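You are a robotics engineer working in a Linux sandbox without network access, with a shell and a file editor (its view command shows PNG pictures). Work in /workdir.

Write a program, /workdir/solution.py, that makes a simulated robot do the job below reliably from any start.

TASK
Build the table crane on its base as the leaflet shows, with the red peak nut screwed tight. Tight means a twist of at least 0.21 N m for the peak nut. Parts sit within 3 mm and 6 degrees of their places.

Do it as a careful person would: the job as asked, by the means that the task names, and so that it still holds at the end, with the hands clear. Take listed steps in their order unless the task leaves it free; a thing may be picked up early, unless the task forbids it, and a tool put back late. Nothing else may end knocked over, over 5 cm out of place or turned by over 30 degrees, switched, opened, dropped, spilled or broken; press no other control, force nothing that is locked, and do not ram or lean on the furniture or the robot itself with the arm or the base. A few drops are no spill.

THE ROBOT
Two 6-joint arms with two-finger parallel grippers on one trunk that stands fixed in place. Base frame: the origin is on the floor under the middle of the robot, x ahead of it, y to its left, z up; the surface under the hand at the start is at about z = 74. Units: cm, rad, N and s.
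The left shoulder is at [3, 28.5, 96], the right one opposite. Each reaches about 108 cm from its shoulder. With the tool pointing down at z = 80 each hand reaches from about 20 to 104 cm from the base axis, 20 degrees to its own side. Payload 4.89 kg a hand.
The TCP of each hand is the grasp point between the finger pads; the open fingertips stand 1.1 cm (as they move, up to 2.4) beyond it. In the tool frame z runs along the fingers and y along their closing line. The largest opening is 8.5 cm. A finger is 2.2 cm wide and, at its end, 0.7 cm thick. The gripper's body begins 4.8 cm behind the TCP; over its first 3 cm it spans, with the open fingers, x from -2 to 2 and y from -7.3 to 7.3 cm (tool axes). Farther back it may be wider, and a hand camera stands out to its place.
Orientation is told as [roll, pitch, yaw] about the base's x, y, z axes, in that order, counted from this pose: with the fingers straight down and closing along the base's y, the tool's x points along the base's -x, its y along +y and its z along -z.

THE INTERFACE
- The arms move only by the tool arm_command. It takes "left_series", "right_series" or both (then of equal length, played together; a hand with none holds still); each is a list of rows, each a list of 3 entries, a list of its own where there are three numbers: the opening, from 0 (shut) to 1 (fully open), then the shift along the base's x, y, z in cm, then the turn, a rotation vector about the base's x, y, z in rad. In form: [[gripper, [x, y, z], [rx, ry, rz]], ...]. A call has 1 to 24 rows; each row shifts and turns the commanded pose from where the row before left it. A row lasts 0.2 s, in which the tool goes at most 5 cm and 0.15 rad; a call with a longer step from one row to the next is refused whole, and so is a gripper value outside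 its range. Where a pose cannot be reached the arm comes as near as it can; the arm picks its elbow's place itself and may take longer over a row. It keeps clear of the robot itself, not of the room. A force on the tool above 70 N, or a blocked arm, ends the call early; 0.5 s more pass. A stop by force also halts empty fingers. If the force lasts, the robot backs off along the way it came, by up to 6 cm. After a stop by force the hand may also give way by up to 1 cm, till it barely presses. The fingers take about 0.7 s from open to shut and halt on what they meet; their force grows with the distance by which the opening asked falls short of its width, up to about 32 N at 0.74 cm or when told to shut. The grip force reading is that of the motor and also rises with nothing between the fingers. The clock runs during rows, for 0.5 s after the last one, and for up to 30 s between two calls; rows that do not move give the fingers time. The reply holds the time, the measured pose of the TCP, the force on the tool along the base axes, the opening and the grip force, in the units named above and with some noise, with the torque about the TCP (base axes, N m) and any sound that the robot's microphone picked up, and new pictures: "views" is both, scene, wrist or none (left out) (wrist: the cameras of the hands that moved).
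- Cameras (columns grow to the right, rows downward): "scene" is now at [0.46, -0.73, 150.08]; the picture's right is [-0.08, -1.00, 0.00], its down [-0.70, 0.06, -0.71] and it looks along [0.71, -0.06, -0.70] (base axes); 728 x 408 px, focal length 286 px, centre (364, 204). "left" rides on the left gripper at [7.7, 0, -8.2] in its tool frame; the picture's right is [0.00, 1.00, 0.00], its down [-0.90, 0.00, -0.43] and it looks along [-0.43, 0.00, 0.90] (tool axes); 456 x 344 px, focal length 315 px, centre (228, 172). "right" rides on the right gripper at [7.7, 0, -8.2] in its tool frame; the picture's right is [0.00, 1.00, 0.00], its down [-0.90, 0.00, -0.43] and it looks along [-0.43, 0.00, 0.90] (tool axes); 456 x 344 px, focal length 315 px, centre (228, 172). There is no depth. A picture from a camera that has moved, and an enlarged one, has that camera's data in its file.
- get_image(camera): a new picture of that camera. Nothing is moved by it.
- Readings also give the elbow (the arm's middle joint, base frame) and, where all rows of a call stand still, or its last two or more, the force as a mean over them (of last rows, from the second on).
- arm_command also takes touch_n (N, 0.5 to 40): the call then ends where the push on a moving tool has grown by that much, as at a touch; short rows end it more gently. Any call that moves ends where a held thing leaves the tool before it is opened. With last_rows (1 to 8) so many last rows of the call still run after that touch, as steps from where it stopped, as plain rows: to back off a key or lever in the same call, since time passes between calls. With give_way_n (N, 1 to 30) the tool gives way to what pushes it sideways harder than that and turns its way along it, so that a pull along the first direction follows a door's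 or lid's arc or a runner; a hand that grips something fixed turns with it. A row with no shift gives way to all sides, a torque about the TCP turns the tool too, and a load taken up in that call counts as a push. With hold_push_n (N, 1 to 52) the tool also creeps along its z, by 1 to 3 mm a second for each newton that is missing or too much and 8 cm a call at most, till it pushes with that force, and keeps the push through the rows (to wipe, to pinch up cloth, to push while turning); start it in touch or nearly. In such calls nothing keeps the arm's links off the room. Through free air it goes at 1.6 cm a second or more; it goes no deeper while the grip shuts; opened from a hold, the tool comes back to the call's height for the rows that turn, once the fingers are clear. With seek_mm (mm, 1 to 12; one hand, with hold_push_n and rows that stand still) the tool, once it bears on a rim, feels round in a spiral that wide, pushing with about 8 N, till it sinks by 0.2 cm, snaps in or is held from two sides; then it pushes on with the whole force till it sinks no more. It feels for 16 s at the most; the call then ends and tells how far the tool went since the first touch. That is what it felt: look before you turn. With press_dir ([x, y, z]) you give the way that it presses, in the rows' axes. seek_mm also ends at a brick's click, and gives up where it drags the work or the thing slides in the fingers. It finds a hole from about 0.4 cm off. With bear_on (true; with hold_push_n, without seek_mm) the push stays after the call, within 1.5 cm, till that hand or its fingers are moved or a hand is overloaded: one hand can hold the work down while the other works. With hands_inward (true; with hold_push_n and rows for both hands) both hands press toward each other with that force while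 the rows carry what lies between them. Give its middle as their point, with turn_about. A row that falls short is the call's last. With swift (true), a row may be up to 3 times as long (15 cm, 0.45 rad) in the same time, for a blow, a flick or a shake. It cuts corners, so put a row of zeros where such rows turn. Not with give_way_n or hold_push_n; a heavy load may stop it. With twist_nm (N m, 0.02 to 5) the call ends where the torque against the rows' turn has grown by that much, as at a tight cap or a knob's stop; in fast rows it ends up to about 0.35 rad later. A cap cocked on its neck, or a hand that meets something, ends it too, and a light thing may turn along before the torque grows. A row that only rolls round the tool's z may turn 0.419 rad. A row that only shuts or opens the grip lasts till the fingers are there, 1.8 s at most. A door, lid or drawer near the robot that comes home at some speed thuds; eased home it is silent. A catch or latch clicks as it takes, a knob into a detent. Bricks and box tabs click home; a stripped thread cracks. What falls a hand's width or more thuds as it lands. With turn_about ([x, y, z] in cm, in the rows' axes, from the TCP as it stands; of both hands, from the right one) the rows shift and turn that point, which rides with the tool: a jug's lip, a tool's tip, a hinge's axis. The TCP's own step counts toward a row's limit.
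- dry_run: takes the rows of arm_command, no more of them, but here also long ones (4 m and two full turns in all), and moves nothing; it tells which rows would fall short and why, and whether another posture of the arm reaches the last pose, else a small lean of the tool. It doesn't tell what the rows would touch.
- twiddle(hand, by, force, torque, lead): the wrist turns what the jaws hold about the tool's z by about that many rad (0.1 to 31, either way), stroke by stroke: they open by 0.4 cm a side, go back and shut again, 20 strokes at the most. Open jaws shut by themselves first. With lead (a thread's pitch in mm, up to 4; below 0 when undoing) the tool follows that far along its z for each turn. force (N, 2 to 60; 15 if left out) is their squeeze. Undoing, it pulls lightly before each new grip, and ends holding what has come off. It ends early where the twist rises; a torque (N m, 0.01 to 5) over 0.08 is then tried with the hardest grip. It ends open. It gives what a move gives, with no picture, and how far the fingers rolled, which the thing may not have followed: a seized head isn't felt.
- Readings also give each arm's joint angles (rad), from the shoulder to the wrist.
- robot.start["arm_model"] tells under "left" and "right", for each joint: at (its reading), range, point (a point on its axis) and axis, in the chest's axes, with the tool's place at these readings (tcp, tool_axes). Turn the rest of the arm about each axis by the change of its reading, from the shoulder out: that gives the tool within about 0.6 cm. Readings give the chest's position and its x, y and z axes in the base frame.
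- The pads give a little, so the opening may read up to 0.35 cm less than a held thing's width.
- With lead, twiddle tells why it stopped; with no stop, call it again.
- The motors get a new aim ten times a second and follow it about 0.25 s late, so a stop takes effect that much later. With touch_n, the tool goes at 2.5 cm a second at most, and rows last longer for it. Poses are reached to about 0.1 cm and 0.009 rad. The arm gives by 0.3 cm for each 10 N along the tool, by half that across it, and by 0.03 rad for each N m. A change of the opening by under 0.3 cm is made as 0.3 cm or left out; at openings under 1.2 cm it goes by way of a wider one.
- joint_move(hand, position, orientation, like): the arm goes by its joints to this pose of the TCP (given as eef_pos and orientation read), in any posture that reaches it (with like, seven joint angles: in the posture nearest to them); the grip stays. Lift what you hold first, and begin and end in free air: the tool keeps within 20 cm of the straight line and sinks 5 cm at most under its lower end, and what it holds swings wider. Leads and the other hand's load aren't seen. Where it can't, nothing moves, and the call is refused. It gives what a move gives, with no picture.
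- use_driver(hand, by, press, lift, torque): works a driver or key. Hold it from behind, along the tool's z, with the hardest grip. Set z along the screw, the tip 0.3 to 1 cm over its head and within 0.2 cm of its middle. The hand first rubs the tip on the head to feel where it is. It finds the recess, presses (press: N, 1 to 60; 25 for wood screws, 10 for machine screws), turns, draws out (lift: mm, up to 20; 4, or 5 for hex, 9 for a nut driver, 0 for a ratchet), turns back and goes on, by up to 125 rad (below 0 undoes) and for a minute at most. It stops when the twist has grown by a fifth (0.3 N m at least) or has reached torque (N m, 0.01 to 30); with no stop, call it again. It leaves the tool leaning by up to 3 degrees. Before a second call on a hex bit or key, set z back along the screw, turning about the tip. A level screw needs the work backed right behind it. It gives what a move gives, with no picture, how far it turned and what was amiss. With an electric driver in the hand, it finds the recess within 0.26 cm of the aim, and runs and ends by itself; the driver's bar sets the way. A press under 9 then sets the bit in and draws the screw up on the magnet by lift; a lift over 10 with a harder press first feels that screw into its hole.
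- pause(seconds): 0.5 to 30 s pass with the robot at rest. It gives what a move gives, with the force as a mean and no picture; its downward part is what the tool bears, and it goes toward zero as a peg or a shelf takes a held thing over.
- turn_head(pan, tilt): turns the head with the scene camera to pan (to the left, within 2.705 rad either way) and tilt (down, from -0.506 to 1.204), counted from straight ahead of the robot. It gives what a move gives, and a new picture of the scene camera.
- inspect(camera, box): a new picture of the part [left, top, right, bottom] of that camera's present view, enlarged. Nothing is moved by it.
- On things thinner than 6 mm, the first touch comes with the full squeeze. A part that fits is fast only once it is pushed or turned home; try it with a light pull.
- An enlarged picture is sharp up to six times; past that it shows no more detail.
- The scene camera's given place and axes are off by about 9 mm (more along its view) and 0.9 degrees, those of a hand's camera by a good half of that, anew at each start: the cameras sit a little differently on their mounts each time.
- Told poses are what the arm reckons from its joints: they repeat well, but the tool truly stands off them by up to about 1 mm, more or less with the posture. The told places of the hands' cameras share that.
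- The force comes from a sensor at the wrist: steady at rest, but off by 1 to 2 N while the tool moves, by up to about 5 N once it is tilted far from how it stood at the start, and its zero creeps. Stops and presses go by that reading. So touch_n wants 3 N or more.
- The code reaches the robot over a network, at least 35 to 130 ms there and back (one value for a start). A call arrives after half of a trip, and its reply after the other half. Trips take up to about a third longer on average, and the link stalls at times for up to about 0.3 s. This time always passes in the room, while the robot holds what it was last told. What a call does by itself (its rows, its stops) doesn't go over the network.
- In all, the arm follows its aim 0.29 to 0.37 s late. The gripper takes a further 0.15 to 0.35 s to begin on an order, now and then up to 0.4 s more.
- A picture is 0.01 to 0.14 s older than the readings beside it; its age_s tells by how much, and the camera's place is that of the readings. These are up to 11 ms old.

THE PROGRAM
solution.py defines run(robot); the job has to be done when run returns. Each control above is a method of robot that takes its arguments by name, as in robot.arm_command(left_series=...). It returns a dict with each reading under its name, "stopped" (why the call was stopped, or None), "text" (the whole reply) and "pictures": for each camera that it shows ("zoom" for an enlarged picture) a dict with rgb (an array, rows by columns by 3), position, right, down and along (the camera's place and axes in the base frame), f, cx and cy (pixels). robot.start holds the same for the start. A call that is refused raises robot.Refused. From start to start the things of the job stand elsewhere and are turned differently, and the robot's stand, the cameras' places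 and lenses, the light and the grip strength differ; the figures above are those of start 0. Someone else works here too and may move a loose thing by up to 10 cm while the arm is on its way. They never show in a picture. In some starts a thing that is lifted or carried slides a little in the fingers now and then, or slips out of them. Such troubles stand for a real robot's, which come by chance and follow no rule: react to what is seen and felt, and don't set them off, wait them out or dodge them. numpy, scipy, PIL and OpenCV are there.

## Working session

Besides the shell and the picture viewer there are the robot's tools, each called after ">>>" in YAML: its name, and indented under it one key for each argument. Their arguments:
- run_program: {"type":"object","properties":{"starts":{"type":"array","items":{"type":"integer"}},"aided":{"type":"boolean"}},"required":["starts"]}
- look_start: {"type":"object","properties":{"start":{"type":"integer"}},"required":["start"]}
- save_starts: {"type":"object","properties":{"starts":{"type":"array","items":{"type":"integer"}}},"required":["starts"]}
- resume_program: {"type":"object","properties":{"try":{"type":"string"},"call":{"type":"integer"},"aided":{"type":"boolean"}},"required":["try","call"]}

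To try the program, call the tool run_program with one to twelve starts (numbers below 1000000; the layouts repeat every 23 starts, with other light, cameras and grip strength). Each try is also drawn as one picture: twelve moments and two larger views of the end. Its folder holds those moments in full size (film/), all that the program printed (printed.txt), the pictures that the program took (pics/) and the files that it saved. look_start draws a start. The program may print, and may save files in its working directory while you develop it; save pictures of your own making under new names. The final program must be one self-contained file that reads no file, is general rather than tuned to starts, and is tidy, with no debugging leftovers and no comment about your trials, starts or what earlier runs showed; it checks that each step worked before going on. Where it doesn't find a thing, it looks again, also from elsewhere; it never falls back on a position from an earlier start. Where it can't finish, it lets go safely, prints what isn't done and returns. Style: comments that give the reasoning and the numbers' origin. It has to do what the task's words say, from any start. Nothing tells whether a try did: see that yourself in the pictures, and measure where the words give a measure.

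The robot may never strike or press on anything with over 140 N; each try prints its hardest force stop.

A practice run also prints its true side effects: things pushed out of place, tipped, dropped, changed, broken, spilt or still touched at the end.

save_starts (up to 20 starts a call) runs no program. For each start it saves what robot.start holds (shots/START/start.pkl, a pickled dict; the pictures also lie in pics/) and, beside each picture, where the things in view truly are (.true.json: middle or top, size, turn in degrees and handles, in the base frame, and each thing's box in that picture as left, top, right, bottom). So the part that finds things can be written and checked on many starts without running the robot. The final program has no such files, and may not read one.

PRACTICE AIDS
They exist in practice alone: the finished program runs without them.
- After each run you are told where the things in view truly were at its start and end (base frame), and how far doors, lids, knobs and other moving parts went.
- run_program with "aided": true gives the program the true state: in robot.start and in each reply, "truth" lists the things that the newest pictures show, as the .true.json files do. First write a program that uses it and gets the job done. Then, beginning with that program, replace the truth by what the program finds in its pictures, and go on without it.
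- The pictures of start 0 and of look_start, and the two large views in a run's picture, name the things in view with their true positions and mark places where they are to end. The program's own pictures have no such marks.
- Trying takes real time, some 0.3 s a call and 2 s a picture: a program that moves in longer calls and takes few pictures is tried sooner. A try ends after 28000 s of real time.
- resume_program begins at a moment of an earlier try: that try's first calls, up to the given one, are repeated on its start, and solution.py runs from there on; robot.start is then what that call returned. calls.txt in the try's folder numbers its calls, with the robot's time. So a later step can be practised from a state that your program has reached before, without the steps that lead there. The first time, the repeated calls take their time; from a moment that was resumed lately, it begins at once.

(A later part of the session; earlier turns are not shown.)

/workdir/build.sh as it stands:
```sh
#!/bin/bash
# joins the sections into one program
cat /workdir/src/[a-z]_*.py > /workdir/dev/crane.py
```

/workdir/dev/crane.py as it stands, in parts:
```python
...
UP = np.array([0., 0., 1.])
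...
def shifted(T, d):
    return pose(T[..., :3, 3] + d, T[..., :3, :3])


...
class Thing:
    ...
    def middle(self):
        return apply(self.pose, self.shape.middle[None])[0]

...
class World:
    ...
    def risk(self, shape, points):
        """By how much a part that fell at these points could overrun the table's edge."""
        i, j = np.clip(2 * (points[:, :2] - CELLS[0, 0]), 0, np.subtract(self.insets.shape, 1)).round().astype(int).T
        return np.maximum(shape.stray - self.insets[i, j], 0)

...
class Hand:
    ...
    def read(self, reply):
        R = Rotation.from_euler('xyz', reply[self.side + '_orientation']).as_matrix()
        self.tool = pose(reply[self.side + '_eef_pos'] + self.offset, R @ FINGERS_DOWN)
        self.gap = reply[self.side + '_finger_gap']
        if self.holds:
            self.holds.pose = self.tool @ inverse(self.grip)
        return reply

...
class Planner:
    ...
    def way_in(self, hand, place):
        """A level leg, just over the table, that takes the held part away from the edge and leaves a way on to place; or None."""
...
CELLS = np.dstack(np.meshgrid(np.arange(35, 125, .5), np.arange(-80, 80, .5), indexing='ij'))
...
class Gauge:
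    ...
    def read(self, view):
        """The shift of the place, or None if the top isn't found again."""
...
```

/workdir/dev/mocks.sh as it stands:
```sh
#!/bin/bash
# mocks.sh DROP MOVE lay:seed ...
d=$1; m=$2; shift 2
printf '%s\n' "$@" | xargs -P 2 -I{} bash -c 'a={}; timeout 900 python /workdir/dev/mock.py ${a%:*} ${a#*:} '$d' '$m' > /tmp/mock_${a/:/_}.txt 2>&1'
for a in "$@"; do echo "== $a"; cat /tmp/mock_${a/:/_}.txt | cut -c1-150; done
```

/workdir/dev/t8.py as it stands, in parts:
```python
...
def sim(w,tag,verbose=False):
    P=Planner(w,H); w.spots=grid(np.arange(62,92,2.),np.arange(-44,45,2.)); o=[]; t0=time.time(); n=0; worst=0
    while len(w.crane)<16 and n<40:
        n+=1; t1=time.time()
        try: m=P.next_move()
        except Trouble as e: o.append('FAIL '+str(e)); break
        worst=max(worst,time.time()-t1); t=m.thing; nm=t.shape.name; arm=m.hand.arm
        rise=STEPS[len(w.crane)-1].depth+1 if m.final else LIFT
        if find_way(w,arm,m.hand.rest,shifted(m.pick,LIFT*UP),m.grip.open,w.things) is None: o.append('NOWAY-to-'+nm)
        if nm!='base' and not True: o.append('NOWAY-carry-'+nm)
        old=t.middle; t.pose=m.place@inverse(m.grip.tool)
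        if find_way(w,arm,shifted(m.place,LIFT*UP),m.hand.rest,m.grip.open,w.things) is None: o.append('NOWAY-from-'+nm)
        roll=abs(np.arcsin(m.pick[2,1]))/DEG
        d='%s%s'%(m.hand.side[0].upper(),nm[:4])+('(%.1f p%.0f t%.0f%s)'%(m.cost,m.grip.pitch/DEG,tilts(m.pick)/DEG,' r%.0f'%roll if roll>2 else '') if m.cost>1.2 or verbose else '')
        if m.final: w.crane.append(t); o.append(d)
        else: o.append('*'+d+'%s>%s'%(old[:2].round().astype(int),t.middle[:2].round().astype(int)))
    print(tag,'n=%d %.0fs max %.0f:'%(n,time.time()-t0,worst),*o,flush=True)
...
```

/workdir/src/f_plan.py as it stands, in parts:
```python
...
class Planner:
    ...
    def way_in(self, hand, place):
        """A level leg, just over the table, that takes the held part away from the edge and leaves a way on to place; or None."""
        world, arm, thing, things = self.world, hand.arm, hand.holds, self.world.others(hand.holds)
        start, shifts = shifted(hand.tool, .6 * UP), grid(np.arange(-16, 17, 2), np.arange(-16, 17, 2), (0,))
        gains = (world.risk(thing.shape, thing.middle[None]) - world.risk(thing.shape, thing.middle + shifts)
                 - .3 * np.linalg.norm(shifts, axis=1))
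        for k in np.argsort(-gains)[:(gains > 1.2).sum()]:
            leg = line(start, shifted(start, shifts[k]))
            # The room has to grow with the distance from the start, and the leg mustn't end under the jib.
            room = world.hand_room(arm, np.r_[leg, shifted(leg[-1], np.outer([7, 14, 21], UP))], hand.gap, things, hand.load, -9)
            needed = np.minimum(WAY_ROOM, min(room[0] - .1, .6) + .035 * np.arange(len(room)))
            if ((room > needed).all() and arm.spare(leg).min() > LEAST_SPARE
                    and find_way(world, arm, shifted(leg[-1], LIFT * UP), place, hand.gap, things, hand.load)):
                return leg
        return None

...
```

```bash
cd /workdir && cat src/j_build.py
```

```text
# ----------------------------------------------------------------- building

GENTLE = 30        # slows a straight move to 0.8 cm a second, so that a touch stops it within 0.2 cm
PITCH_MM = 1.25    # of the nut's thread, from how far it sinks in a turn
TORQUE = .27       # the task asks for 0.21 N m; the reading is off by up to 0.03
PATIENCE = 70      # the pieces of work and weighted troubles allowed for one step; picking up a fallen part takes about 5


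class Builder:
    def __init__(self, robot):
        self.robot = robot
        # The last two come from a search that is left with nothing to choose from; a new look is the cure for that, too.
        self.mishaps = (Trouble, robot.Refused, ValueError, cv2.error)
        self.hands = [Hand(robot, side) for side in ('left', 'right')]
        self.world = World(74.)
        self.watcher = Watcher(self.world, self.hands)
        self.planner = Planner(self.world, self.hands)
        self.tight = False
        self.aim = np.eye(4)    # the tool pose at which a hand was last to take or seat a part
        self.unsure_at = None   # a point round which the table needs a new look
        self.crane_unsure = False

    def build(self):
        """Does the next thing that needs doing, until all is done or one step has taken too much."""
        world, effort = self.world, collections.Counter()
        while True:
            number = len(world.crane)
            if effort[number] > PATIENCE:
                raise Stuck('step %d went wrong too often' % number)
            if self.tight and number <= NUT:
                raise Stuck('the tower has fallen with the jib screwed on')
            try:
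                if not number:
                    self.watcher.get_bearings(.4 * math.sin(effort[0]))
                    self.unsure_at = world.crane[0].middle if self.watcher.missing() else None
                elif self.work():
                    return
            except self.mishaps as trouble:
                isinstance(trouble, Trouble) or note('CRASH', *__import__('traceback').format_exc().splitlines()[-9:])
                print('Step %d: %s.' % (number, trouble))
                effort[number] += getattr(trouble, 'weight', Trouble.weight)
                self.take_stock(trouble)
            effort[number] += 1

    def take_stock(self, trouble):
        """Notes what a trouble means for the steps that follow."""
        tool = self.watcher.active.tool
        if isinstance(trouble, Dropped):
            self.forget(trouble.thing)
            # The hand stops up to 7 cm beyond where the part left it.
            self.crane_unsure = any(length((part.middle - self.unsure_at)[:2]) < part.shape.radius + 8 for part in self.world.crane[1:])
        elif not isinstance(trouble, Changed):
            self.planner.failed.append(self.aim)
        if self.unsure_at is None:
            self.unsure_at = (self.aim if apart(self.aim, tool)[0] < 15 else tool)[:3, 3]

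    def forget(self, thing):
        self.unsure_at = thing.middle
        self.world.things = self.world.others(thing)

    def work(self):
        """Does one piece of work.  Gives whether the crane is finished."""
        world, watcher = self.world, self.watcher
        if watcher.active.holds:
            self.put_down(watcher.active, self.planner.way_down(watcher.active))
        elif self.crane_unsure:
            self.crane_unsure = False
            watcher.audit()
        elif self.unsure_at is not None:
            point, self.unsure_at = self.unsure_at, None
            watcher.look_round(point)
        elif len(world.crane) > NUT and not self.tight:
            self.tighten()
            self.square_up()
        elif not world.step:
            self.square_up()
            return True
        elif not any(world.adopt(thing) for thing in world.loose()):
            self.carry(self.planner.next_move())
        return False

    def carry(self, move):
        note('move', move.hand.side, move.thing.shape.name, move.final, move.cost, move.grip.pitch / DEG, tilts(move.pick) / DEG, 'pinch' * (move.place is None))
        self.take(move)
        if move.thing is self.world.crane[0]:
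            self.slide(move.hand, move.place[:3, 3] - move.pick[:3, 3])
        elif move.final:
            self.draw_in(move.hand, shifted(move.place, (self.world.step.depth + 1) * UP))
            self.put_in(move.hand, move.place)
        elif move.place is not None:
            self.draw_in(move.hand, shifted(move.place, LIFT * UP))
            self.put_down(move.hand, move.place)

    def draw_in(self, hand, place):
        """A part isn't lifted high at the table's edge, where a fall would lose it; it is first taken farther in."""
        leg = self.planner.way_in(hand, place) if hand.holds.resting and hand.holds.bottom < self.world.table + .5 else None
        note('draw in', self.world.risk(hand.holds.shape, hand.holds.middle[None]), leg is not None and leg[-1, :3, 3] - leg[0, :3, 3])
        if leg is not None and hand.follow([line(hand.tool, leg[0]), leg], 2):
            raise Trouble('the %s hand was held up on its way in from the edge' % hand.side)

    def take(self, move):
        """Looks at a part from close by, goes round it, grips it and checks the grip's width."""
        world, watcher, hand, thing, grip = self.world, self.watcher, move.hand, move.thing, move.grip
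        name, planned, self.aim = thing.shape.name, thing.pose, move.pick
        watcher.go(hand, watcher.vantage(hand, move.pick, grip.open, thing, apply(move.pick, [[0, 0, 1]])[0], (6, 9)), grip.open)
        views = [hand.look()]
        if watcher.refit(thing, views) is False and not thing.vague:
            self.lose(thing)
            raise Changed('the %s is no longer where it was' % name)
        if watcher.strike_missing(views, thing):
            raise Changed('a part beside the %s is no longer where it was' % name)
        pick = thing.pose @ inverse(planned) @ move.pick
        if not self.suits(hand, pick, grip.open, world.others(thing)):
            raise Trouble('the %s lies otherwise than planned' % name)
        self.go_round(hand, pick, name)
        hand.set_gap(0)
        note('gap', hand.gap, grip.width)
        # The gap tells a part's width to within 0.06 cm; the cab's and the counterweights' sides differ by only 0.2.
        error = abs(hand.gap - grip.width)
        twins = [T for T in (thing.pose @ thing.shape.lookalikes)[1:]
                 if abs(np.ptp(apply(T, thing.shape.corners) @ pick[:3, 1]) - hand.gap) < error - .06]
        if hand.gap > EMPTY and (move.place is None or error < .35 and not (twins and error > .13)):
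            hand.holds, hand.width, hand.origin = thing, hand.gap, hand.tool
            # The closing pads centre the part and square it to themselves; the rest of what the hand missed its aim by remains.
            miss = inverse(pick) @ hand.tool
            miss = pose(miss[:3, 3] * [1, 0, 1], turn(turn_vector(miss[:3, :3]) * [0, 1, 0]))
            hand.grip = inverse(thing.pose) @ hand.tool if move.place is None else grip.tool @ miss
            return
        hand.set_gap(max(grip.open, hand.gap + 2 * SLACK))
        hand.straight(backed(hand.tool, LIFT))
        if twins and error < .5:
            sights = watcher.sights(views, thing)
            thing.pose = world.lay(thing.shape, max(twins, key=lambda T: judge(thing.shape, T, sights)[0])).pose
        else:
            self.lose(thing)
        raise Trouble('the %s is not as wide between the fingers as it should be' % name)

    def lose(self, thing):
        """Has a part looked for anew."""
        if thing in self.world.crane:
            self.crane_unsure = True
        else:
            self.forget(thing)

    def go_round(self, hand, tool, name):
        """Lowers the open fingers round a part, ready to stop at a touch."""
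        above = backed(tool, LIFT)
        way = find_way(self.world, hand.arm, hand.tool, above, hand.gap, self.world.things)
        # Feeling for a touch makes the hand slow, so a long way is gone without.
        if not way or len(way) > 1:
            self.watcher.go(hand, above)
            way = []
        stopped = hand.follow(way + [line(above if way else hand.tool, tool)], touch_n=5)
        note('at pick', stopped, hand.tool[:3, 3] - tool[:3, 3])
        if apart(hand.tool, tool)[0] > .3:
            hand.straight(backed(hand.tool, LIFT))
            raise Trouble('the hand did not get round the %s: %s' % (name, stopped))

    def suits(self, hand, T, gap, things):
        """Whether a hand can take up a pose, to within the models' doubt."""
        return hand.arm.spare(T[None])[0] > .1 and self.world.hand_room(hand.arm, T[None], gap, things)[0] > -.05

    def let_go(self, hand):
        hand.holds = None
        hand.set_gap(hand.width + 2 * SLACK)

    def look_back(self, hand, thing):
        """Draws the open hand away from a part and looks at it."""
        gap = hand.opening * FULL_GAP
        self.watcher.go(hand, self.watcher.vantage(hand, hand.tool, gap, thing, thing.middle, (6, 9)), lift=LIFT)
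        return hand.look()

    def check_grip(self, hand, view):
        """Measures how the part sits in the fingers, where it may have slid or turned.  Gives whether that was clear."""
        watcher, thing = self.watcher, hand.holds
        sights = watcher.sights([view], thing)
        for last in (False, True):
            score, T = find_in_hand(thing.shape, thing.pose, sights)
            distance, angle = apart(T, thing.pose)
            note('in hand', thing.shape.name, score, *delta(hand.tool, T @ hand.grip), hand.gap)
            if last or score > GOOD and distance + 2 * angle < .18:
                break
            # Edges behind the part can feign a slide, so a second view with another background has to bear it out.
            watcher.go(hand, watcher.backdrop(hand), lift=LIFT)
            sights[0].view = copy.copy(view)
            sights[0].view.tool = hand.tool
            sights = watcher.sights([hand.look()], thing) + sights
        if score > GOOD:
            thing.pose, hand.grip = T, inverse(T) @ hand.tool
        return score > GOOD

    def put_down(self, hand, place):
        """Sets the held part on the table, with the tool about at place."""
        world, watcher, thing = self.world, self.watcher, hand.holds
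        goal, self.aim = place @ inverse(hand.grip), place
        watcher.go(hand, shifted(place, LIFT * UP), lift=LIFT)
        view = hand.look()
        if watcher.strike_missing([view], thing):
            self.unsure_at = place[:3, 3]
        clear = self.check_grip(hand, view)
        # A part that has turned in the fingers is levelled again, as far as the hand has room.
        if self.suits(hand, goal @ hand.grip, hand.width + 2 * SLACK, world.others(thing)):
            place = goal @ hand.grip
        if sum(apart(hand.tool, shifted(place, LIFT * UP))) > .3:
            watcher.go(hand, shifted(place, LIFT * UP))
        hand.straight(shifted(place, -.6 * UP), GENTLE / 1.5, touch_n=3)
        note('down', hand.tool[:3, 3] - place[:3, 3])
        if clear and thing.bottom > Thing(thing.shape, goal).bottom + .8:
            hand.straight(shifted(hand.tool, LIFT * UP))
            world.spots = world.spots[np.linalg.norm(world.spots - thing.middle[:2], axis=1) > 8]
            raise Changed('something is in the way where the %s was to be set down' % thing.shape.name)
        self.let_go(hand)
        laid = world.lay(thing.shape, thing.pose)
        thing.pose, thing.resting, thing.vague = laid.pose, laid.resting, False
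        if not watcher.refit(thing, [self.look_back(hand, thing)]) or not thing.resting:
            self.forget(thing)

    def slide(self, hand, shift):
        """Slides the gripped base over the table."""
        base, before = hand.holds, self.world.crane[0].pose
        try:
            hand.straight(shifted(hand.tool, shift), 8)
        except Dropped:
            print('The base has slipped out of the fingers.')
        self.let_go(hand)
        after, base.pose = upright(base.pose, self.world.table), before
        self.world.shift(base, after)
        self.crane_unsure = not self.watcher.check_built(base, self.watcher.sights([self.look_back(hand, base)], base))

    def put_in(self, hand, place):
        """Takes the held part to its place on the crane, seats it, lets go and checks that it sits."""
        world, watcher, thing, step = self.world, self.watcher, hand.holds, self.world.step
        below, clear, lift, self.aim = world.crane[step.on], step.depth + .7, LIFT, place
        # Of the part's poses that are alike, the one that will match its seat is kept.
        hand.grip = inverse(thing.shape.likest(inverse(hand.grip), inverse(place) @ world.place))
        thing.pose = hand.tool @ inverse(hand.grip)

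        def goal(height=0.):
            return shifted(world.place @ hand.grip, height * UP)

        # The chamfers take up about 0.15 cm.  After a miss the hand feels round by that much: most of all along the pads,
        # where the part's place in the fingers is known least well.
        for along, across in ((0, 0), (.15, 0), (-.15, 0), (0, .12), (0, -.12), (.3, 0), (-.3, 0)):
            above = watcher.vantage(hand, goal(clear - LIFT), hand.gap, below, world.place[:3, 3], (LIFT + 1, LIFT + 4))
            watcher.go(hand, above, lift=lift)
            sights, lift = [], 0
            for last in (False, True):
                view = hand.look()
                sights += watcher.sights([view], below)
                seen = watcher.check_built(below, sights)
                if seen is False or last and seen is None and below is world.crane[0]:
                    self.crane_unsure = True
                    raise Changed('the %s is not where it was' % below.shape.name)
                gauge = last and not step.push and Gauge(world, view)
                hidden = last and world.blocks_view(hand.tool[None], world.others(thing))[0]
                if not hidden and not self.check_grip(hand, view):
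                    raise Trouble('it is not clear how the %s sits in the fingers' % step.name)
                if not all(self.suits(hand, goal(h), hand.width + gap, world.others(thing)) for h, gap in ((0, 0), (0, SLACK), (clear, 0))):
                    raise Trouble('as the %s sits in the fingers, the hand has no room at its place' % step.name)
                y = goal()[:3, 1]
                tool = shifted(goal(), along * unit(np.cross(y, UP)) + across * y)
                watcher.go(hand, shifted(tool, clear * UP))
            note('above', hand.tool[:3, 3] - tool[:3, 3])
            if self.ease_in(hand, step, tool, gauge) if gauge else self.push_in(hand, step, tool):
                break
            # A tower that has tipped is let back slowly.
            hand.straight(shifted(hand.tool, UP), GENTLE)
            hand.straight(shifted(tool, clear * UP), 4)
        else:
            raise Trouble('the %s does not go in' % step.name)
        self.let_go(hand)
        thing.pose = shifted(world.place, THREAD * UP * (step.name == 'nut'))
        if step.name != 'nut':
            self.check_seated(hand, thing, below)
        if not world.adopt(thing):
            raise Trouble('the %s does not sit in its place' % step.name)

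    def push_in(self, hand, step, tool):
        """Lowers the held part until the tool is at this pose or meets the step's force.  Gives whether it went all the way."""
        # The arm gives by 0.3 cm for each 10 N, so it aims that much lower, and by 0.2 cm more for the doubt in height.
        end = THREAD * (step.name == 'nut')
        hand.straight(shifted(tool, (end - .2 - .03 * step.push) * UP), GENTLE, touch_n=step.push)
        note('push', hand.tool[:3, 3] - tool[:3, 3])
        return hand.tool[2, 3] - tool[2, 3] < end + SEATED

    def ease_in(self, hand, step, tool, gauge):
        """Lowers a part to just above its seat.  Gives whether it went in.

        Beside the tower's axis the crane's top tips before the wrist feels a push.  So the part stops 0.35 cm past each
        point where it could catch, and the camera has to show that the top hasn't given way by nearly as much.
        """
        # The hook's swivel meets the hole 3.65 cm above the seat.  Its plug may press the long jib all the way without harm.
        hook, most = step.name == 'hook', min(.22, gauge.lever * 4 * DEG)
        for height in (3.3, .05) if hook else (step.depth - .35, .15):
            stopped = hand.straight(shifted(tool, height * UP), GENTLE, touch_n=3)
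            shift = gauge.read(hand.look())
            note('ease', height, stopped, hand.tool[:3, 3] - tool[:3, 3])
            if hook and height < 1 and not stopped and shift is not None and -shift[2] > most:
                # The jib ducks under 0.1 N, too little for the plug's chamfer to work.  Led round in a shrinking spiral,
                # the plug passes over the hole, and the jib rises round it.
                t = np.linspace(0, 1, 23)
                spiral = apply(spin(6 * math.pi * t), [.25 * gauge.outward])[:, 0] * (1 - t[:, None])
                stopped = hand.rows([(shift, np.zeros(3)) for shift in np.diff(spiral, axis=0, prepend=0, append=0)], touch_n=3)
                shift = gauge.read(hand.look())
                note('spiral', stopped, hand.tool[:3, 3] - tool[:3, 3])
            if stopped or shift is None or -shift[2] > most:
                return False
            # Where the part has pushed the top aside, the hand takes that back, or the tower would rock when let go.
            tool = shifted(tool, -shift * [1, 1, 0] * (length(shift[:2]) > .08))
        if length(shift) > .1:
            hand.straight(shifted(hand.tool, -shift), GENTLE)
        return True

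    def check_seated(self, hand, thing, below):
        """Looks how a part that was just let go sits; in doubt, again from both sides."""
        world, watcher, pushed = self.world, self.watcher, self.world.step.push
        views = [self.look_back(hand, thing)]
        # A part that was only eased in may lean in its pocket, which hardly shows along the jib.
        if not pushed:
            views += watcher.look_along(hand, thing.middle, world.place[:3, 1])
        for last, doubt, reaches in ((False, [.1, .1, .3, .03, .03, .05], (.3, .15, .1)), (True, LEANING / 3, (1, .7, .5, .3, .15, .1))):
            watcher.check_built(below, watcher.sights(views, below))
            sights = watcher.sights(views, thing)
            T = fit(thing.shape, world.place, sights, doubt, reaches)
            score = judge(thing.shape, T, sights, True)[0]
            rival = (0, T) if pushed else find_leaning(thing.shape, world.place, sights)
            note('rival', score, rival[0], lean(rival[1]) / DEG)
            if rival[0] > score + .05:
                score, T = rival
            note('seated', thing.shape.name, score, judge(thing.shape, T, sights, True)[1], *delta(world.place, T))
            if last or score > GOOD + .1 and world.sits(thing.shape, T):
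                break
            views += watcher.look_at(hand, thing.middle, 22, (1.3, .3), (-1.3, .3))
        thing.pose, thing.resting = T, False
        if score < GOOD:
            self.forget(thing)
            self.crane_unsure = True
            raise Changed('the %s is not to be seen in its place' % thing.shape.name)

    def reach_nut(self):
        """Brings open fingers round the nut's ring from straight above."""
        world, watcher, (jib, nut) = self.world, self.watcher, self.world.crane[JIB:NUT + 1]
        options = self.planner.options(nut.shape, nut.pose, world.others(nut), LIFT, .01)
        own = np.array([grip.cost for grip in nut.shape.grips])
        hand = min(self.hands, key=lambda h: (options[h][0] + own).min() - (h is watcher.active))
        k = (options[hand][0] + own).argmin()
        if np.isinf(options[hand][0][k]):
            raise Stuck('no hand reaches the nut')
        self.aim, grip, before = options[hand][1][k], nut.shape.grips[k], nut.pose
        watcher.go(hand, shifted(self.aim, 5 * UP), grip.open)
        if watcher.check_built(jib, watcher.sights([hand.look()], jib)) is False:
            self.crane_unsure = True
            raise Changed('the jib is not where it was')
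        self.go_round(hand, shifted(self.aim, (nut.pose - before)[:3, 3] * [1, 1, 0]), 'nut')
        hand.width = grip.width
        return hand

    def tighten(self):
        """Screws the nut down until the twist rises, and checks that it is then on its seat."""
        world, watcher, hand = self.world, self.watcher, self.watcher.active
        jib, nut = world.crane[JIB:NUT + 1]
        if length(hand.tool[:3, 3] - nut.middle) > 2 or tilts(hand.tool) > 3 * DEG:
            hand = self.reach_nut()
        above_nut = hand.tool[2, 3] - nut.pose[2, 3]
        # The thread takes about 38 rad.  The wrist drifts as it twiddles, so it is centred again every 9 rad.
        for _ in range(7):
            hand.straight(pose(nut.pose[:3, 3] + above_nut * UP, swing(hand.tool[:3, 2], -UP) @ hand.tool[:3, :3]), 4)
            reply = hand.read(self.robot.twiddle(hand=hand.side, by=9., lead=PITCH_MM, torque=TORQUE))
            hand.opening = hand.gap / FULL_GAP
            views, seat_z = [hand.look()], seat(STEPS[NUT - 1], jib.pose)[2, 3]
            nut.pose = upright(nut.pose, max(nut.pose[2, 3] - reply['fingers rolled'] * PITCH_MM / 20 / math.pi, seat_z))
            if watcher.check_built(nut, watcher.sights(views, nut)) is False:
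                world.crane = world.crane[:NUT]
                self.forget(nut)
                raise Changed('the nut is not on its stud')
            height = nut.pose[2, 3] - seat_z
            note('twiddle', reply['stopped'], reply['fingers rolled'], height, reply[hand.side + '_torque'], hand.tool[:3, 3] - nut.pose[:3, 3])
            if 'torque' in (reply['stopped'] or ''):
                self.tight = height < SEATED
                if self.tight:
                    nut.pose = seat(STEPS[NUT - 1], jib.pose)
                    break
                # It binds above its seat, so it is eased by a quarter turn to let it settle.
                hand.read(self.robot.twiddle(hand=hand.side, by=-1.5))
        hand.straight(shifted(hand.tool, LIFT * UP))
        if not self.tight:
            raise Stuck('the nut does not get tight')

    def square_up(self):
        """Checks the crane and turns the jib back in line with the base.  Tightening twists the tower by the play of its joints."""
        world, (base, jib) = self.world, (self.world.crane[0], self.world.crane[JIB])
        for last in (False, False, True):
            self.watcher.audit()
            twist = heading(inverse(base.pose) @ jib.pose)
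            note('twist', twist / DEG, (inverse(base.pose) @ jib.pose)[:3, 3], turn_vector((inverse(base.pose) @ jib.pose)[:3, :3]) / DEG)
            # 0.4 degrees are 1.2 mm at the jib's tip.
            if abs(twist) < .4 * DEG or last:
                return
            hand = self.reach_nut()
            hand.set_gap(0)
            # The pads take up 0.2 degrees.  The twist limit is far under what would undo the nut.
            back = turn(-(twist + math.copysign(.2 * DEG, twist)) * UP)
            hand.straight(turned_about(hand.tool, jib.pose[:3, 3], back), 8, twist_nm=.1)
            self.let_go(hand)
            hand.straight(shifted(hand.tool, LIFT * UP))
            deck = world.crane[JIB - 1]
            world.shift(deck, turned_about(deck.pose, jib.pose[:3, 3], turn(-twist * UP)))

    def withdraw(self):
        """Sets down what is in the fingers, at worst where the hand is, and takes the hands away from the table."""
        hand = self.watcher.active
        for last in (False, False, True):
            try:
                if hand.holds and last:
                    hand.straight(shifted(hand.tool, (self.world.table - hand.holds.bottom) * UP), 10, touch_n=3)
                    self.let_go(hand)
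                elif hand.holds:
                    self.put_down(hand, self.planner.way_down(hand))
                self.watcher.go(hand, hand.rest, lift=LIFT)
                return
            except self.mishaps as trouble:
                print('Drawing back: %s.' % trouble)


def run(robot):
    builder = Builder(robot)
    try:
        builder.build()
        print('The crane is built and its nut is tight.')
    except Trouble as trouble:
        left = [step.name for step in STEPS[max(len(builder.world.crane) - 1, 0):]]
        print('Gave up: %s. Not built in: %s. The nut is %s.'
              % (trouble, ', '.join(left) or 'nothing', 'tight' if builder.tight else 'not tight'))
    builder.withdraw()
```

```bash
cd /workdir && cat dev/mock.py && cat dev/truth.py | head -60
```

```text
"""Development only: a crude stand-in for the robot, to catch slips in the program's logic.  mock.py LAYOUT SEED DROP_RATE [MOVE_RATE]"""
from vt import *
import harness,os
COL=dict(orange=(1.55,.8,.27),red=(1.3,.3,.28),yellow=(1.5,1.3,.3),blue=(.25,.5,1.1),stone=(.85,.85,.85),white=(1.45,1.45,1.45),dark=(.5,.5,.52),black=(.2,.2,.2),any=(1.05,1.05,1.05))
LIGHT=unit([-.35,.25,.9])
class Mock:
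    class Refused(Exception): pass
    def __init__(s,lay,seed,drop,move=0):
        s.start=pickle.load(open('/workdir/shots/0/start.pkl','rb')); s.w=truth.world(K,lay); s.rng=np.random.default_rng(seed); s.drop=drop; s.move=move; s.t=0
        s.h={k:Hand(s,k) for k in('left','right')}; s.rolled=0; s.fall=None
        for h in s.h.values(): h.gap=FULL_GAP
    def reply(s,stopped=None):
        r=dict(t=s.t,stopped=stopped,pictures={})
        for k,h in s.h.items():
            r.update({k+'_eef_pos':h.tool[:3,3].copy(),k+'_orientation':Rotation.from_matrix(h.tool[:3,:3]@FINGERS_DOWN).as_euler('xyz'),k+'_finger_gap':h.gap,k+'_wrist_force':[0,0,0],k+'_torque':[0,0,0]})
        return r
    def settle(s,t,T,tumble=False):
        w=s.w; sh=t.shape
        if t is w.crane[0]: t.pose=upright(T,74); return
        if w.step and w.step.name==sh.name and not tumble:
            P=sh.likest(T,w.place); d=(P-w.place)[:3,3]
            if length(d[:2])<.3 and d[2]<1.2 and lean(P)<.1: t.pose=shifted(w.place,THREAD*UP*(sh.name=='nut')); w.crane.append(t); return
        D=sh.downs.reshape(-1,3); k=s.rng.integers(len(D)) if tumble and s.rng.random()<.6 else (D@-T[2,:3]).argmax()
        c=apply(T,sh.middle[None])[0]; T=turned_about(T,c,swing(T[:3,:3]@D[k],-UP)); T=shifted(T,(74-Thing(sh,T).bottom)*UP)
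        for r in np.arange(0,30,.1):
            P=shifted(T,np.r_[s.rng.normal(size=2)*r,0])
            if w.part_room(Thing(sh,P),w.others(t))>-.1 and Thing(sh,P).middle[0]>62: break
        t.pose=P
    def fingers(s,h,gap):
        w=s.w
        if h.holds and gap>h.gap+.1: t,h.holds=h.holds,None; s.settle(t,t.pose)
        if not h.holds:
            for t in w.things if gap<h.gap else ():
                if not t.shape.grips: continue
                p=apply(inverse(h.tool)@t.pose,t.shape.skin); tip=fingertip(max(h.gap-1,1.3))
                p=p[(np.abs(p[:,0])<1.1)&(np.abs(p[:,1])<h.gap/2+.3)&(p[:,2]<tip)&(p[:,2]>tip-3.75)]
                if len(p)>3 and np.ptp(p[:,1])>gap:
                    h.gap=np.ptp(p[:,1]); s.fixed=t in w.crane[1:] and t.shape.name=='nut' and s.rolled>0
                    if t in w.crane[1:] and not s.fixed: w.crane=w.crane[:w.crane.index(t)]
                    if s.fixed: return
                    t.pose=shifted(t.pose,-h.tool[:3,1]*(p[:,1].max()+p[:,1].min())/2); h.holds,h.grip=t,inverse(t.pose)@h.tool
                    s.fall=s.rng.uniform(3,25) if s.rng.random()<s.drop and t is not w.crane[0] else None
                    return
            h.gap=gap
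    def arm_command(s,left_series=None,right_series=None,touch_n=None,**o):
        h=s.h['left' if left_series else 'right']; rows=left_series or right_series; w=s.w; assert len(rows)<=24
        if s.rng.random()<s.move and not h.holds and not touch_n and len(rows)>3 and s.t>100 and w.loose():
            t=min(w.loose(),key=lambda t:length(t.middle-h.tool[:3,3]-np.sum([r[1] for r in rows],0)))
            s.settle(t,shifted(t.pose,np.r_[s.rng.uniform(-6,6,2),0])); crane.note('MOCK moved',t.shape.name,t.middle)
        s.t+=.9
        for g,d,r in rows:
            assert length(d)<=5 and length(r)<=.15 and 0<=g<=1,(g,d,r)
            s.fingers(h,g*FULL_GAP); s.t+=.2
            for _ in range(4):
                h.tool=pose(h.tool[:3,3]+np.array(d)/4,turn(np.array(r)/4)@h.tool[:3,:3]); t=h.holds
                if not t: continue
                t.pose=h.tool@inverse(h.grip)
                if s.fall is not None:
                    s.fall-=length(d)/4
                    if s.fall<0: h.holds=None; h.gap=0; s.settle(t,t.pose,True); crane.note('MOCK dropped',t.shape.name,t.middle,lean(t.pose)/DEG); return s.reply('the held thing left the tool')
                floor=74
                if w.step and w.step.name==t.shape.name and length((t.shape.likest(t.pose,w.place)-w.place)[:2,3])<.5: floor=Thing(t.shape,w.place).bottom+THREAD*(t.shape.name=='nut')
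                if d[2]<0 and t.bottom<floor-.05 and touch_n: return s.reply('force')
        return s.reply()
    def twiddle(s,hand,by,**o):
        w=s.w; nut=w.crane[NUT]; go=min(by,37.5-s.rolled); s.rolled+=go; nut.pose=shifted(nut.pose,-go*THREAD/37.5*UP); s.h[hand].gap=3.6; s.t+=4.5*abs(go)
        return dict(s.reply('the twist at the wrist rose to the torque asked for' if go<by else None),**{'fingers rolled':go})
    def get_image(s,camera):
        h=s.h[camera]; v=View(h,h.tool,h.gap); eye=v.camera[:3,3]; W,Hh=v.size
        rays=v.rays(np.dstack(np.meshgrid(np.arange(W),np.arange(Hh))).astype(float))
        depth=(74-eye[2])/np.minimum(rays[...,2],-1e-6); p=eye+rays*depth[...,None]
        on=(p[...,0]>58)&(p[...,0]<135)&(np.abs(p[...,1])<75); im=np.where(on[...,None],TABLE_COLOUR,[.6,.5,.42]).astype(np.float32); depth[~on]=999
        for t in s.w.things:
            e=apply(inverse(t.pose),eye[None])[0]; hulls=list(t.shape.hulls)
            if t.shape.name=='nut': hulls.append((np.unique(ConvexHull(t.shape.pieces[2][0]).equations.round(5),axis=0),t.shape.pieces[2][0],'red'))
            for planes,corners,colour in hulls:
                px=v.project(apply(t.pose,corners))[0]; (u0,v0),(u1,v1)=np.clip([px.min(0),px.max(0)+2],0,v.size).astype(int)
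                if u1>u0 and v1>v0:
                    R=rays[v0:v1,u0:u1]@t.pose[:3,:3]; f=entry(planes,e,R); near=f<depth[v0:v1,u0:u1]
                    q=e+R[near]*f[near][:,None]; n=planes[(q@planes[:,:3].T+planes[:,3]).argmax(1),:3]@t.pose[:3,:3].T
                    depth[v0:v1,u0:u1][near]=f[near]; im[v0:v1,u0:u1][near]=(.62+.42*(n@LIGHT).clip(-.3,1))[:,None]*np.array((1.6,1.6,1.6) if t.shape.name=='leaflet' else COL[colour])
        for t in s.w.things:
            E=t.shape.edges; E=E[(E[:,6:9]==E[:,9:12]).all(1)] if len(E) else E
            if len(E):
                P=apply(t.pose,np.concatenate([E[:,:3]+k*E[:,3:6] for k in np.linspace(-.1,.1,7)])); px,d=v.project(P); px=px.round().astype(int); ok=((px>=0)&(px<v.size)).all(1); px,d=px[ok],d[ok]
                ok=depth[px[:,1],px[:,0]]>d-.1; im[px[ok,1],px[ok,0]]*=.5
        balls=np.vstack([pad_balls(h.gap),gripper_balls(h.gap)]); px,far=v.project(apply(h.tool,balls[:,:3])); fd=np.full(depth.shape,999,np.float32)
        for i in np.argsort(-far):
            if far[i]>4: cv2.circle(fd,tuple(int(x) for x in px[i]),int(v.f*balls[i,3]/far[i]),far[i],-1)
        im[fd<depth]=.2; im=cv2.GaussianBlur(im,(0,0),.6)*140+s.rng.normal(0,2,im.shape); s.t+=.1
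        return dict(s.reply(),pictures={camera:dict(rgb=im.clip(0,255).astype('uint8'))})
if __name__=='__main__':
    lay,seed=map(int,sys.argv[1:3]); d='/workdir/runs/mock_%d_%d'%(lay,seed); os.makedirs(d,exist_ok=True); os.chdir(d)
    m=Mock(lay,seed,*map(float,sys.argv[3:])); harness.run(m,limit=4000); print('MOCK',lay,seed,'built',len(m.w.crane)-1,'rolled',m.rolled)
"""Development only: true poses from the practice aids."""
import json,numpy as np
import crane as C
NAMES={'ballast slab':'slab','counterweight':'counterweight','crane base':'base','crane cab':'cab','crane jib':'jib','crane winch':'winch','hook block':'hook','mast section':'mast','peak nut':'nut','slewing deck':'deck'}
CEN={'slab':(0,0,.8),'counterweight':(0,0,1.5),'base':(0,0,1.9),'cab':(0,0,1.5),'jib':(3.6,0,1.1),'winch':(0,0,1.5),'hook':(0,0,-1.7),'mast':(0,0,3.3),'nut':(0,0,2.2),'deck':(0,-1.35,2.75)}
def topose(K,t):
    n=NAMES[t['name']]; s=K[n]; yaw=np.radians(t['yaw'])
    if t['tilt']<8:
        R=C.spin(yaw)[:3,:3]
    else:
        r=s.rests[0]; h=np.arctan2(r[1,2],r[0,2]); want=yaw-(np.pi/2-.035 if n=='hook' else 0)
        R=(C.spin(want-h)@r)[:3,:3]
    T=C.pose(np.array(t['centre'])-R@CEN[n],R)
    if t['tilt']>=8: T[2,3]=74+s.rests[0][2,3]
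    return n,T
def layout(K,i):
    th={}
    for c in('scene','left','right'):
        for t in json.load(open(f'/workdir/shots/{i%23}/pics/000_{c}.true.json'))['things']: th[(t['name'],tuple(t['centre']))]=t
    return [topose(K,t) for k,t in sorted(th.items())]
_K=None
def world(K,i):
    import pickle,os
    old=C.make_kit; C.make_kit=lambda:K; w=C.World(74.); C.make_kit=old
    w.things=[C.Thing(K[n],T) for n,T in layout(K,i)]; w.begin(w.all('base')[0])
    if os.path.exists('/workdir/dev/fixed.pkl'):
        w.things+=[C.Thing(K[n],T) for n,T in pickle.load(open('/workdir/dev/fixed.pkl','rb'))[i%23].items() if T is not None]
    return w
```

```bash
cd /workdir && ./build.sh && python - <<'EOF'
import re
p='dev/t8.py'; s=open(p).read()
s=s.replace("P=Planner(w,H); w.spots=","P=Planner(w,H); w.insets=CELLS[...,0]-EDGE; w.spots=")
s=s.replace("H=[Hand","import os; EDGE=float(os.environ.get('EDGE',57))\nH=[Hand")
s=s.replace("""        old=t.middle;""","""        if t is not w.crane[0] and m.place is not None:
            h=m.hand; keep=h.tool,h.gap; h.tool,h.gap,h.holds,h.grip=m.pick,m.grip.width,t,m.grip.tool; t2=time.time()
            r=w.risk(t.shape,t.middle[None])[0]; leg=P.way_in(h,shifted(m.place,rise*UP)); (h.tool,h.gap),h.holds=keep,None
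            if r>1.5: o.append('<r%.0f %s %.1fs>'%(r,None if leg is None else (leg[-1,:2,3]-leg[0,:2,3]).round().astype(int),time.time()-t2))
        old=t.middle;""")
open(p,'w').write(s)
EOF
(timeout 560 python dev/t8.py 0 1 2 3 4 5 6 7 8 9 > /tmp/t8a.txt 2>&1 &  timeout 560 python dev/t8.py 10 11 12 13 14 15 16 17 18 19 > /tmp/t8b.txt 2>&1; wait); cat /tmp/t8a.txt /tmp/t8b.txt
```

```text
0 n=17 24s max 7: Lslab Lslab Lslab Lslab <r4 [4 2] 0.0s> Lmast Rmast Rmast Rdeck Rjib(1.4 p40 t40) *Rnut(4.7 p100 t0)[ 81 -24]>[ 74 -38] <r2 [2 0] 0.0s> *Rnut(1.8 p40 t60)[ 74 -38]>[ 74 -38] <r2 [2 0] 0.0s> Rnut <r5 [6 0] 0.1s> Rwinc Rcab Lhook(2.2 p30 t50) Lcoun Lcoun
1 n=18 31s max 9: Rslab <r4 [4 0] 0.0s> Rslab Rslab <r4 [4 0] 0.0s> Lslab *Rhook(2.0 p80 t0)[ 87 -23]>[68 12] Rmast Rmast <r2 [2 0] 0.0s> Rmast <r5 [6 0] 0.0s> Rdeck Rjib(1.6 p20 t21 r5) *Rnut(1.9 p40 t60)[ 77 -30]>[ 76 -26] Rnut Lwinc Rcab <r8 [8 6] 0.1s> Lhook(1.5 p40 t40) Lcoun *Lcoun[89  6]>[68 16] Rcoun
2 n=19 25s max 5: Rslab <r4 [4 0] 0.1s> Rslab Lslab Lslab Rmast Rmast Rmast Rdeck *Rjib[93 -6]>[62 40] <r6 [6 0] 0.1s> Ljib <r10 [ 8 -2] 0.2s> *Rnut(1.9 p40 t60)[ 66 -36]>[ 76 -42] Rnut Rwinc Rcab *Rhook(1.5 p80 t0)[ 92 -39]>[ 76 -44] Rhook(1.4 p40 t40) Lcoun *Lcoun[100  16]>[68 24] Rcoun
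3 n=18 29s max 6: *Rbase[83 -4]>[81 -4] <r3 [4 0] 0.0s> Rslab <r3 [4 0] 0.0s> Lslab Rslab Lslab Rmast Rmast Rmast Rdeck Ljib(2.1 p40 t40 r4) <r10 [  6 -10] 0.4s> *Rnut(1.8 p40 t60)[ 66 -37]>[ 76 -44] Rnut Lwinc Rcab <r8 [2 0] 1.1s> Lhook(1.4 p40 t40) Lcoun *Lcoun(1.6 p30 t30)[83 13]>[72 24] Rcoun
4 n=17 22s max 5: Rslab Lslab Lslab Lslab *Rjib(1.6 p40 t40)[95  2]>[68 40] <r6 [4 6] 0.3s> Lmast <r6 [4 4] 0.1s> Lmast Rmast Rdeck Ljib *Rnut(2.6 p60 t40)[ 85 -39]>[ 76 -44] Rnut <r6 [ 6 -2] 0.1s> Rwinc Rcab <r8 [8 0] 0.1s> Rhook(1.5 p40 t40) Rcoun Rcoun
5 n=18 24s max 6: Lslab Lslab Rslab Lslab <r2 [2 0] 0.0s> Rmast Rmast Rmast Rdeck Ljib *Lnut(4.8 p100 t0)[81  1]>[78 16] *Lnut(1.8 p40 t60)[78 16]>[78 16] Lnut <r8 [8 0] 0.1s> Lwinc Rcab *Rhook(1.4 p80 t0)[ 85 -19]>[ 76 -42] Rhook(1.4 p40 t40) <r2 [2 0] 0.1s> Lcoun Lcoun
6 n=18 27s max 7: Lslab Lslab Lslab Lslab Lmast Rmast Rmast Rdeck Ljib *Rnut(5.1 p100 t0)[86  3]>[ 76 -34] *Rnut(1.8 p40 t60)[ 76 -34]>[ 76 -34] Rnut Lwinc <r4 [4 0] 0.4s> Rcab *Rhook(1.8 p100 t20)[ 75 -13]>[ 76 -36] Rhook(1.4 p40 t40) <r5 [2 0] 0.2s> Rcoun Lcoun
7 n=16 17s max 5: <r3 [2 0] 0.0s> Rslab Lslab Rslab Lslab <r4 [4 0] 0.0s> Rmast Rmast Rmast Rdeck Rjib <r8 [6 0] 0.1s> *Lnut(1.9 p40 t60)[ 68 -20]>[ 74 -30] <r2 [2 0] 0.1s> Rnut Lwinc Rcab <r8 None 0.8s> Lhook(1.4 p40 t40) Lcoun Lcoun(1.3 p30 t30)
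8 n=18 27s max 9: <r2 [2 0] 0.0s> Rslab <r2 [2 0] 0.0s> Lslab <r5 [6 0] 0.0s> Lslab <r2 [2 0] 0.0s> Lslab Rmast Rmast Rmast Ldeck Ljib *Rnut(4.9 p100 t0)[ 90 -13]>[ 76 -36] *Rnut(2.2 p40 t60)[ 76 -36]>[ 76 -14] Lnut Lwinc Rcab *Rhook(1.8 p90 t10)[ 95 -29]>[ 76 -36] Lhook(1.6 p40 t40) Lcoun Lcoun
9 n=18 22s max 6: Lslab <r2 [2 0] 0.0s> Rslab Lslab Rslab <r3 [4 2] 0.0s> Rmast <r4 [4 0] 0.0s> Rmast Rmast Rdeck *Ljib(1.4 p40 t40)[96  2]>[86 44] Ljib *Rnut(2.6 p60 t40)[ 99 -19]>[ 76 -38] Rnut Lwinc Lcab <r3 [ 4 -2] 0.0s> *Rhook(1.5 p80 t0)[ 73 -14]>[ 76 -42] Rhook(1.4 p40 t40) <r5 [6 0] 0.1s> Lcoun Lcoun(1.4 p30 t30)
10 n=21 36s max 8: *Lbase[89  6]>[83 10] Rslab(1.6 p30 t30) Lslab Lslab Lslab *Lcoun[73 10]>[68 24] Lmast Lmast Rmast Rdeck Rjib(2.7 p30 t31 r9) *Rnut(4.8 p110 t10)[ 92 -12]>[ 76 -14] *Rnut(1.8 p40 t60)[ 76 -14]>[ 76 -14] Lnut Lwinc *Rcab[ 86 -32]>[ 74 -20] Lcab *Rhook(1.8 p90 t10)[87 -8]>[ 76 -14] Lhook(1.6 p50 t30) Lcoun Lcoun
11 n=17 23s max 7: <r6 [2 0] 0.3s> Lslab Lslab Rslab <r2 [2 0] 0.0s> Rslab Rmast Rmast <r2 [2 0] 0.0s> Rmast Rdeck Rjib <r8 [8 0] 0.0s> *Rnut(4.8 p100 t0)[ 69 -40]>[ 76 -44] *Rnut(1.8 p40 t60)[ 76 -44]>[ 76 -44] Rnut <r4 [4 0] 0.1s> Lwinc Rcab <r10 [10  0] 0.1s> Rhook(1.6 p40 t40) <r8 [8 0] 0.1s> Rcoun <r5 [6 0] 0.1s> Rcoun
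12 n=18 23s max 6: <r4 [4 0] 0.0s> Rslab <r2 [2 0] 0.0s> Lslab <r5 [6 8] 0.1s> Rslab Lslab <r4 [4 0] 0.0s> Lmast Rmast Rmast Rdeck Ljib *Rnut(4.7 p100 t0)[ 81 -35]>[ 76 -38] *Rnut(1.8 p40 t60)[ 76 -38]>[ 76 -38] Rnut Lwinc Rcab <r10 None 1.2s> *Rhook(1.4 p80 t0)[65  0]>[ 76 -40] Rhook(1.4 p40 t40) Lcoun Rcoun
13 n=17 21s max 6: Lslab <r6 [2 0] 0.6s> Lslab Lslab Lslab Rmast Rmast Rmast Rdeck *Ljib[94  7]>[64 44] <r4 [4 0] 0.1s> Ljib *Rnut(2.0 p40 t60)[ 91 -38]>[ 76 -42] Rnut Rwinc(1.5 p30 t30) Rcab <r16 [16  0] 0.1s> Rhook(1.6 p40 t40) Lcoun Lcoun
14 n=17 26s max 7: Lslab Lslab Lslab Lslab Rmast Rmast Rmast Ldeck Ljib(2.7 p50 t50 r3) <r8 [8 0] 0.0s> *Rnut(2.5 p60 t40)[ 68 -31]>[ 76 -12] Lnut Lwinc *Rcab[ 98 -17]>[ 74 -12] Lcab <r13 [ 14 -10] 0.5s> Lhook(1.5 p40 t40) <r2 [2 0] 0.1s> Lcoun Lcoun(1.3 p10 t10)
15 n=18 29s max 8: Lslab Lslab Lslab <r3 [4 0] 0.0s> Lslab *Rnut(5.0 p90 t10)[ 84 -11]>[ 74 -44] Rmast <r2 [2 0] 0.0s> Lmast <r3 [4 0] 0.0s> Rmast Rdeck *Ljib[94  3]>[90 44] Ljib <r2 [2 0] 0.0s> *Rnut(2.8 p40 t60)[ 74 -44]>[ 76 -44] Rnut <r4 [4 0] 0.1s> Lwinc Rcab <r14 [14 -4] 0.1s> Lhook(1.4 p40 t40) Lcoun Lcoun(1.4 p30 t30)
16 n=17 25s max 6: Lslab Lslab Lslab Lslab Rmast Rmast Rmast Ldeck Rjib <r8 [8 0] 0.0s> *Rnut(2.3 p60 t40)[ 68 -26]>[ 86 -42] Rnut Rwinc Rcab *Rhook(2.1 p110 t30)[ 81 -21]>[ 76 -40] Rhook(1.5 p40 t40) Lcoun Rcoun(3.3 p40 t40 r4)
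17 n=16 25s max 7: Lslab Lslab <r4 [4 0] 0.0s> Lslab Lslab(1.4 p0 t5 r5) Rmast Rmast Rmast <r4 [4 0] 0.1s> Rdeck Rjib *Rnut(2.6 p60 t40)[ 76 -27]>[ 78 -30] Rnut Lwinc(2.4 p30 t30) Rcab Rhook(1.5 p40 t40) Lcoun Lcoun(1.5 p20 t20)
18 n=18 25s max 6: <r2 [2 0] 0.0s> Rslab Lslab Lslab Lslab *Lcoun(1.2 p40 t40)[100  -2]>[78 16] <r2 [2 0] 0.0s> Rmast <r4 [4 0] 0.0s> Rmast Rmast <r5 [6 0] 0.0s> Rdeck Rjib <r6 [6 0] 0.0s> *Rnut(2.2 p60 t40)[ 70 -35]>[ 72 -36] <r4 [4 0] 0.0s> Rnut Rwinc(2.5 p50 t50) Rcab *Rhook(4.8 p120 t42 r11)[ 99 -15]>[76 32] Lhook(1.3 p40 t40) Rcoun Rcoun
19 n=17 21s max 6: Lslab Lslab Lslab Lslab <r4 [4 0] 0.0s> Rmast Rmast <r6 [ 6 -4] 0.0s> Rmast Rdeck Rjib *Rnut(4.8 p110 t10)[ 88 -22]>[ 76 -42] *Rnut(1.8 p40 t60)[ 76 -42]>[ 76 -42] Rnut Lwinc <r7 [6 0] 0.5s> Lcab <r14 [ 12 -10] 0.4s> Rhook(1.5 p40 t40) <r5 [ 6 -2] 0.1s> Rcoun Lcoun
```

```bash
cd /workdir && sed -i 's/\[:(gains > 1.2).sum()\]/[:(gains > 2).sum()]/' src/f_plan.py && ./build.sh && grep -n "gains > " src/f_plan.py && timeout 570 dev/mocks.sh 0.1 0.1 13:1 11:2; grep -h "draw in" runs/mock_13_1/notes.txt runs/mock_11_2/notes.txt | grep -v False
```

```text
383:        for k in np.argsort(-gains)[:(gains > 2).sum()]:
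== 13:1
118 190s Step 7: the mast is no longer where it was.
124 200s Step 7: the mast is no longer where it was.
312 677s Step 15: the counterweight has left the fingers.
321 695s Step 15: the counterweight has left the fingers.
345 742s Step 15: the counterweight has left the fingers.
356 763s Step 15: the counterweight is no longer where it was.
394 829s The crane is built and its nut is tight.
calls 395 t 832.5500000000351 cpu 134 real 138 MB 593
MOCK 13 1 built 15 rolled 37.5
== 11:2
144 241s Step 9: the jib is no longer where it was.
222 530s Step 11: the winch has left the fingers.
252 579s Step 12: the cab has left the fingers.
311 690s Step 14: a part beside the counterweight is no longer where it was.
339 733s Step 15: the counterweight has left the fingers.
380 799s The crane is built and its nut is tight.
calls 381 t 803.7500000000346 cpu 141 real 140 MB 575
MOCK 11 2 built 15 rolled 37.5
272   610   91 draw in [16.50] [16.00 0.00 0.00]
364   778  126 draw in [5.00] [6.00 0.00 0.00]
167   283   75 draw in [8.00] [8.00 0.00 0.00]
220   526   84 draw in [4.00] [4.00 0.00 0.00]
230   543   87 draw in [4.00] [4.00 0.00 0.00]
292   650  104 draw in [10.50] [10.00 0.00 0.00]
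319   704  114 draw in [5.50] [6.00 2.00 0.00]
```

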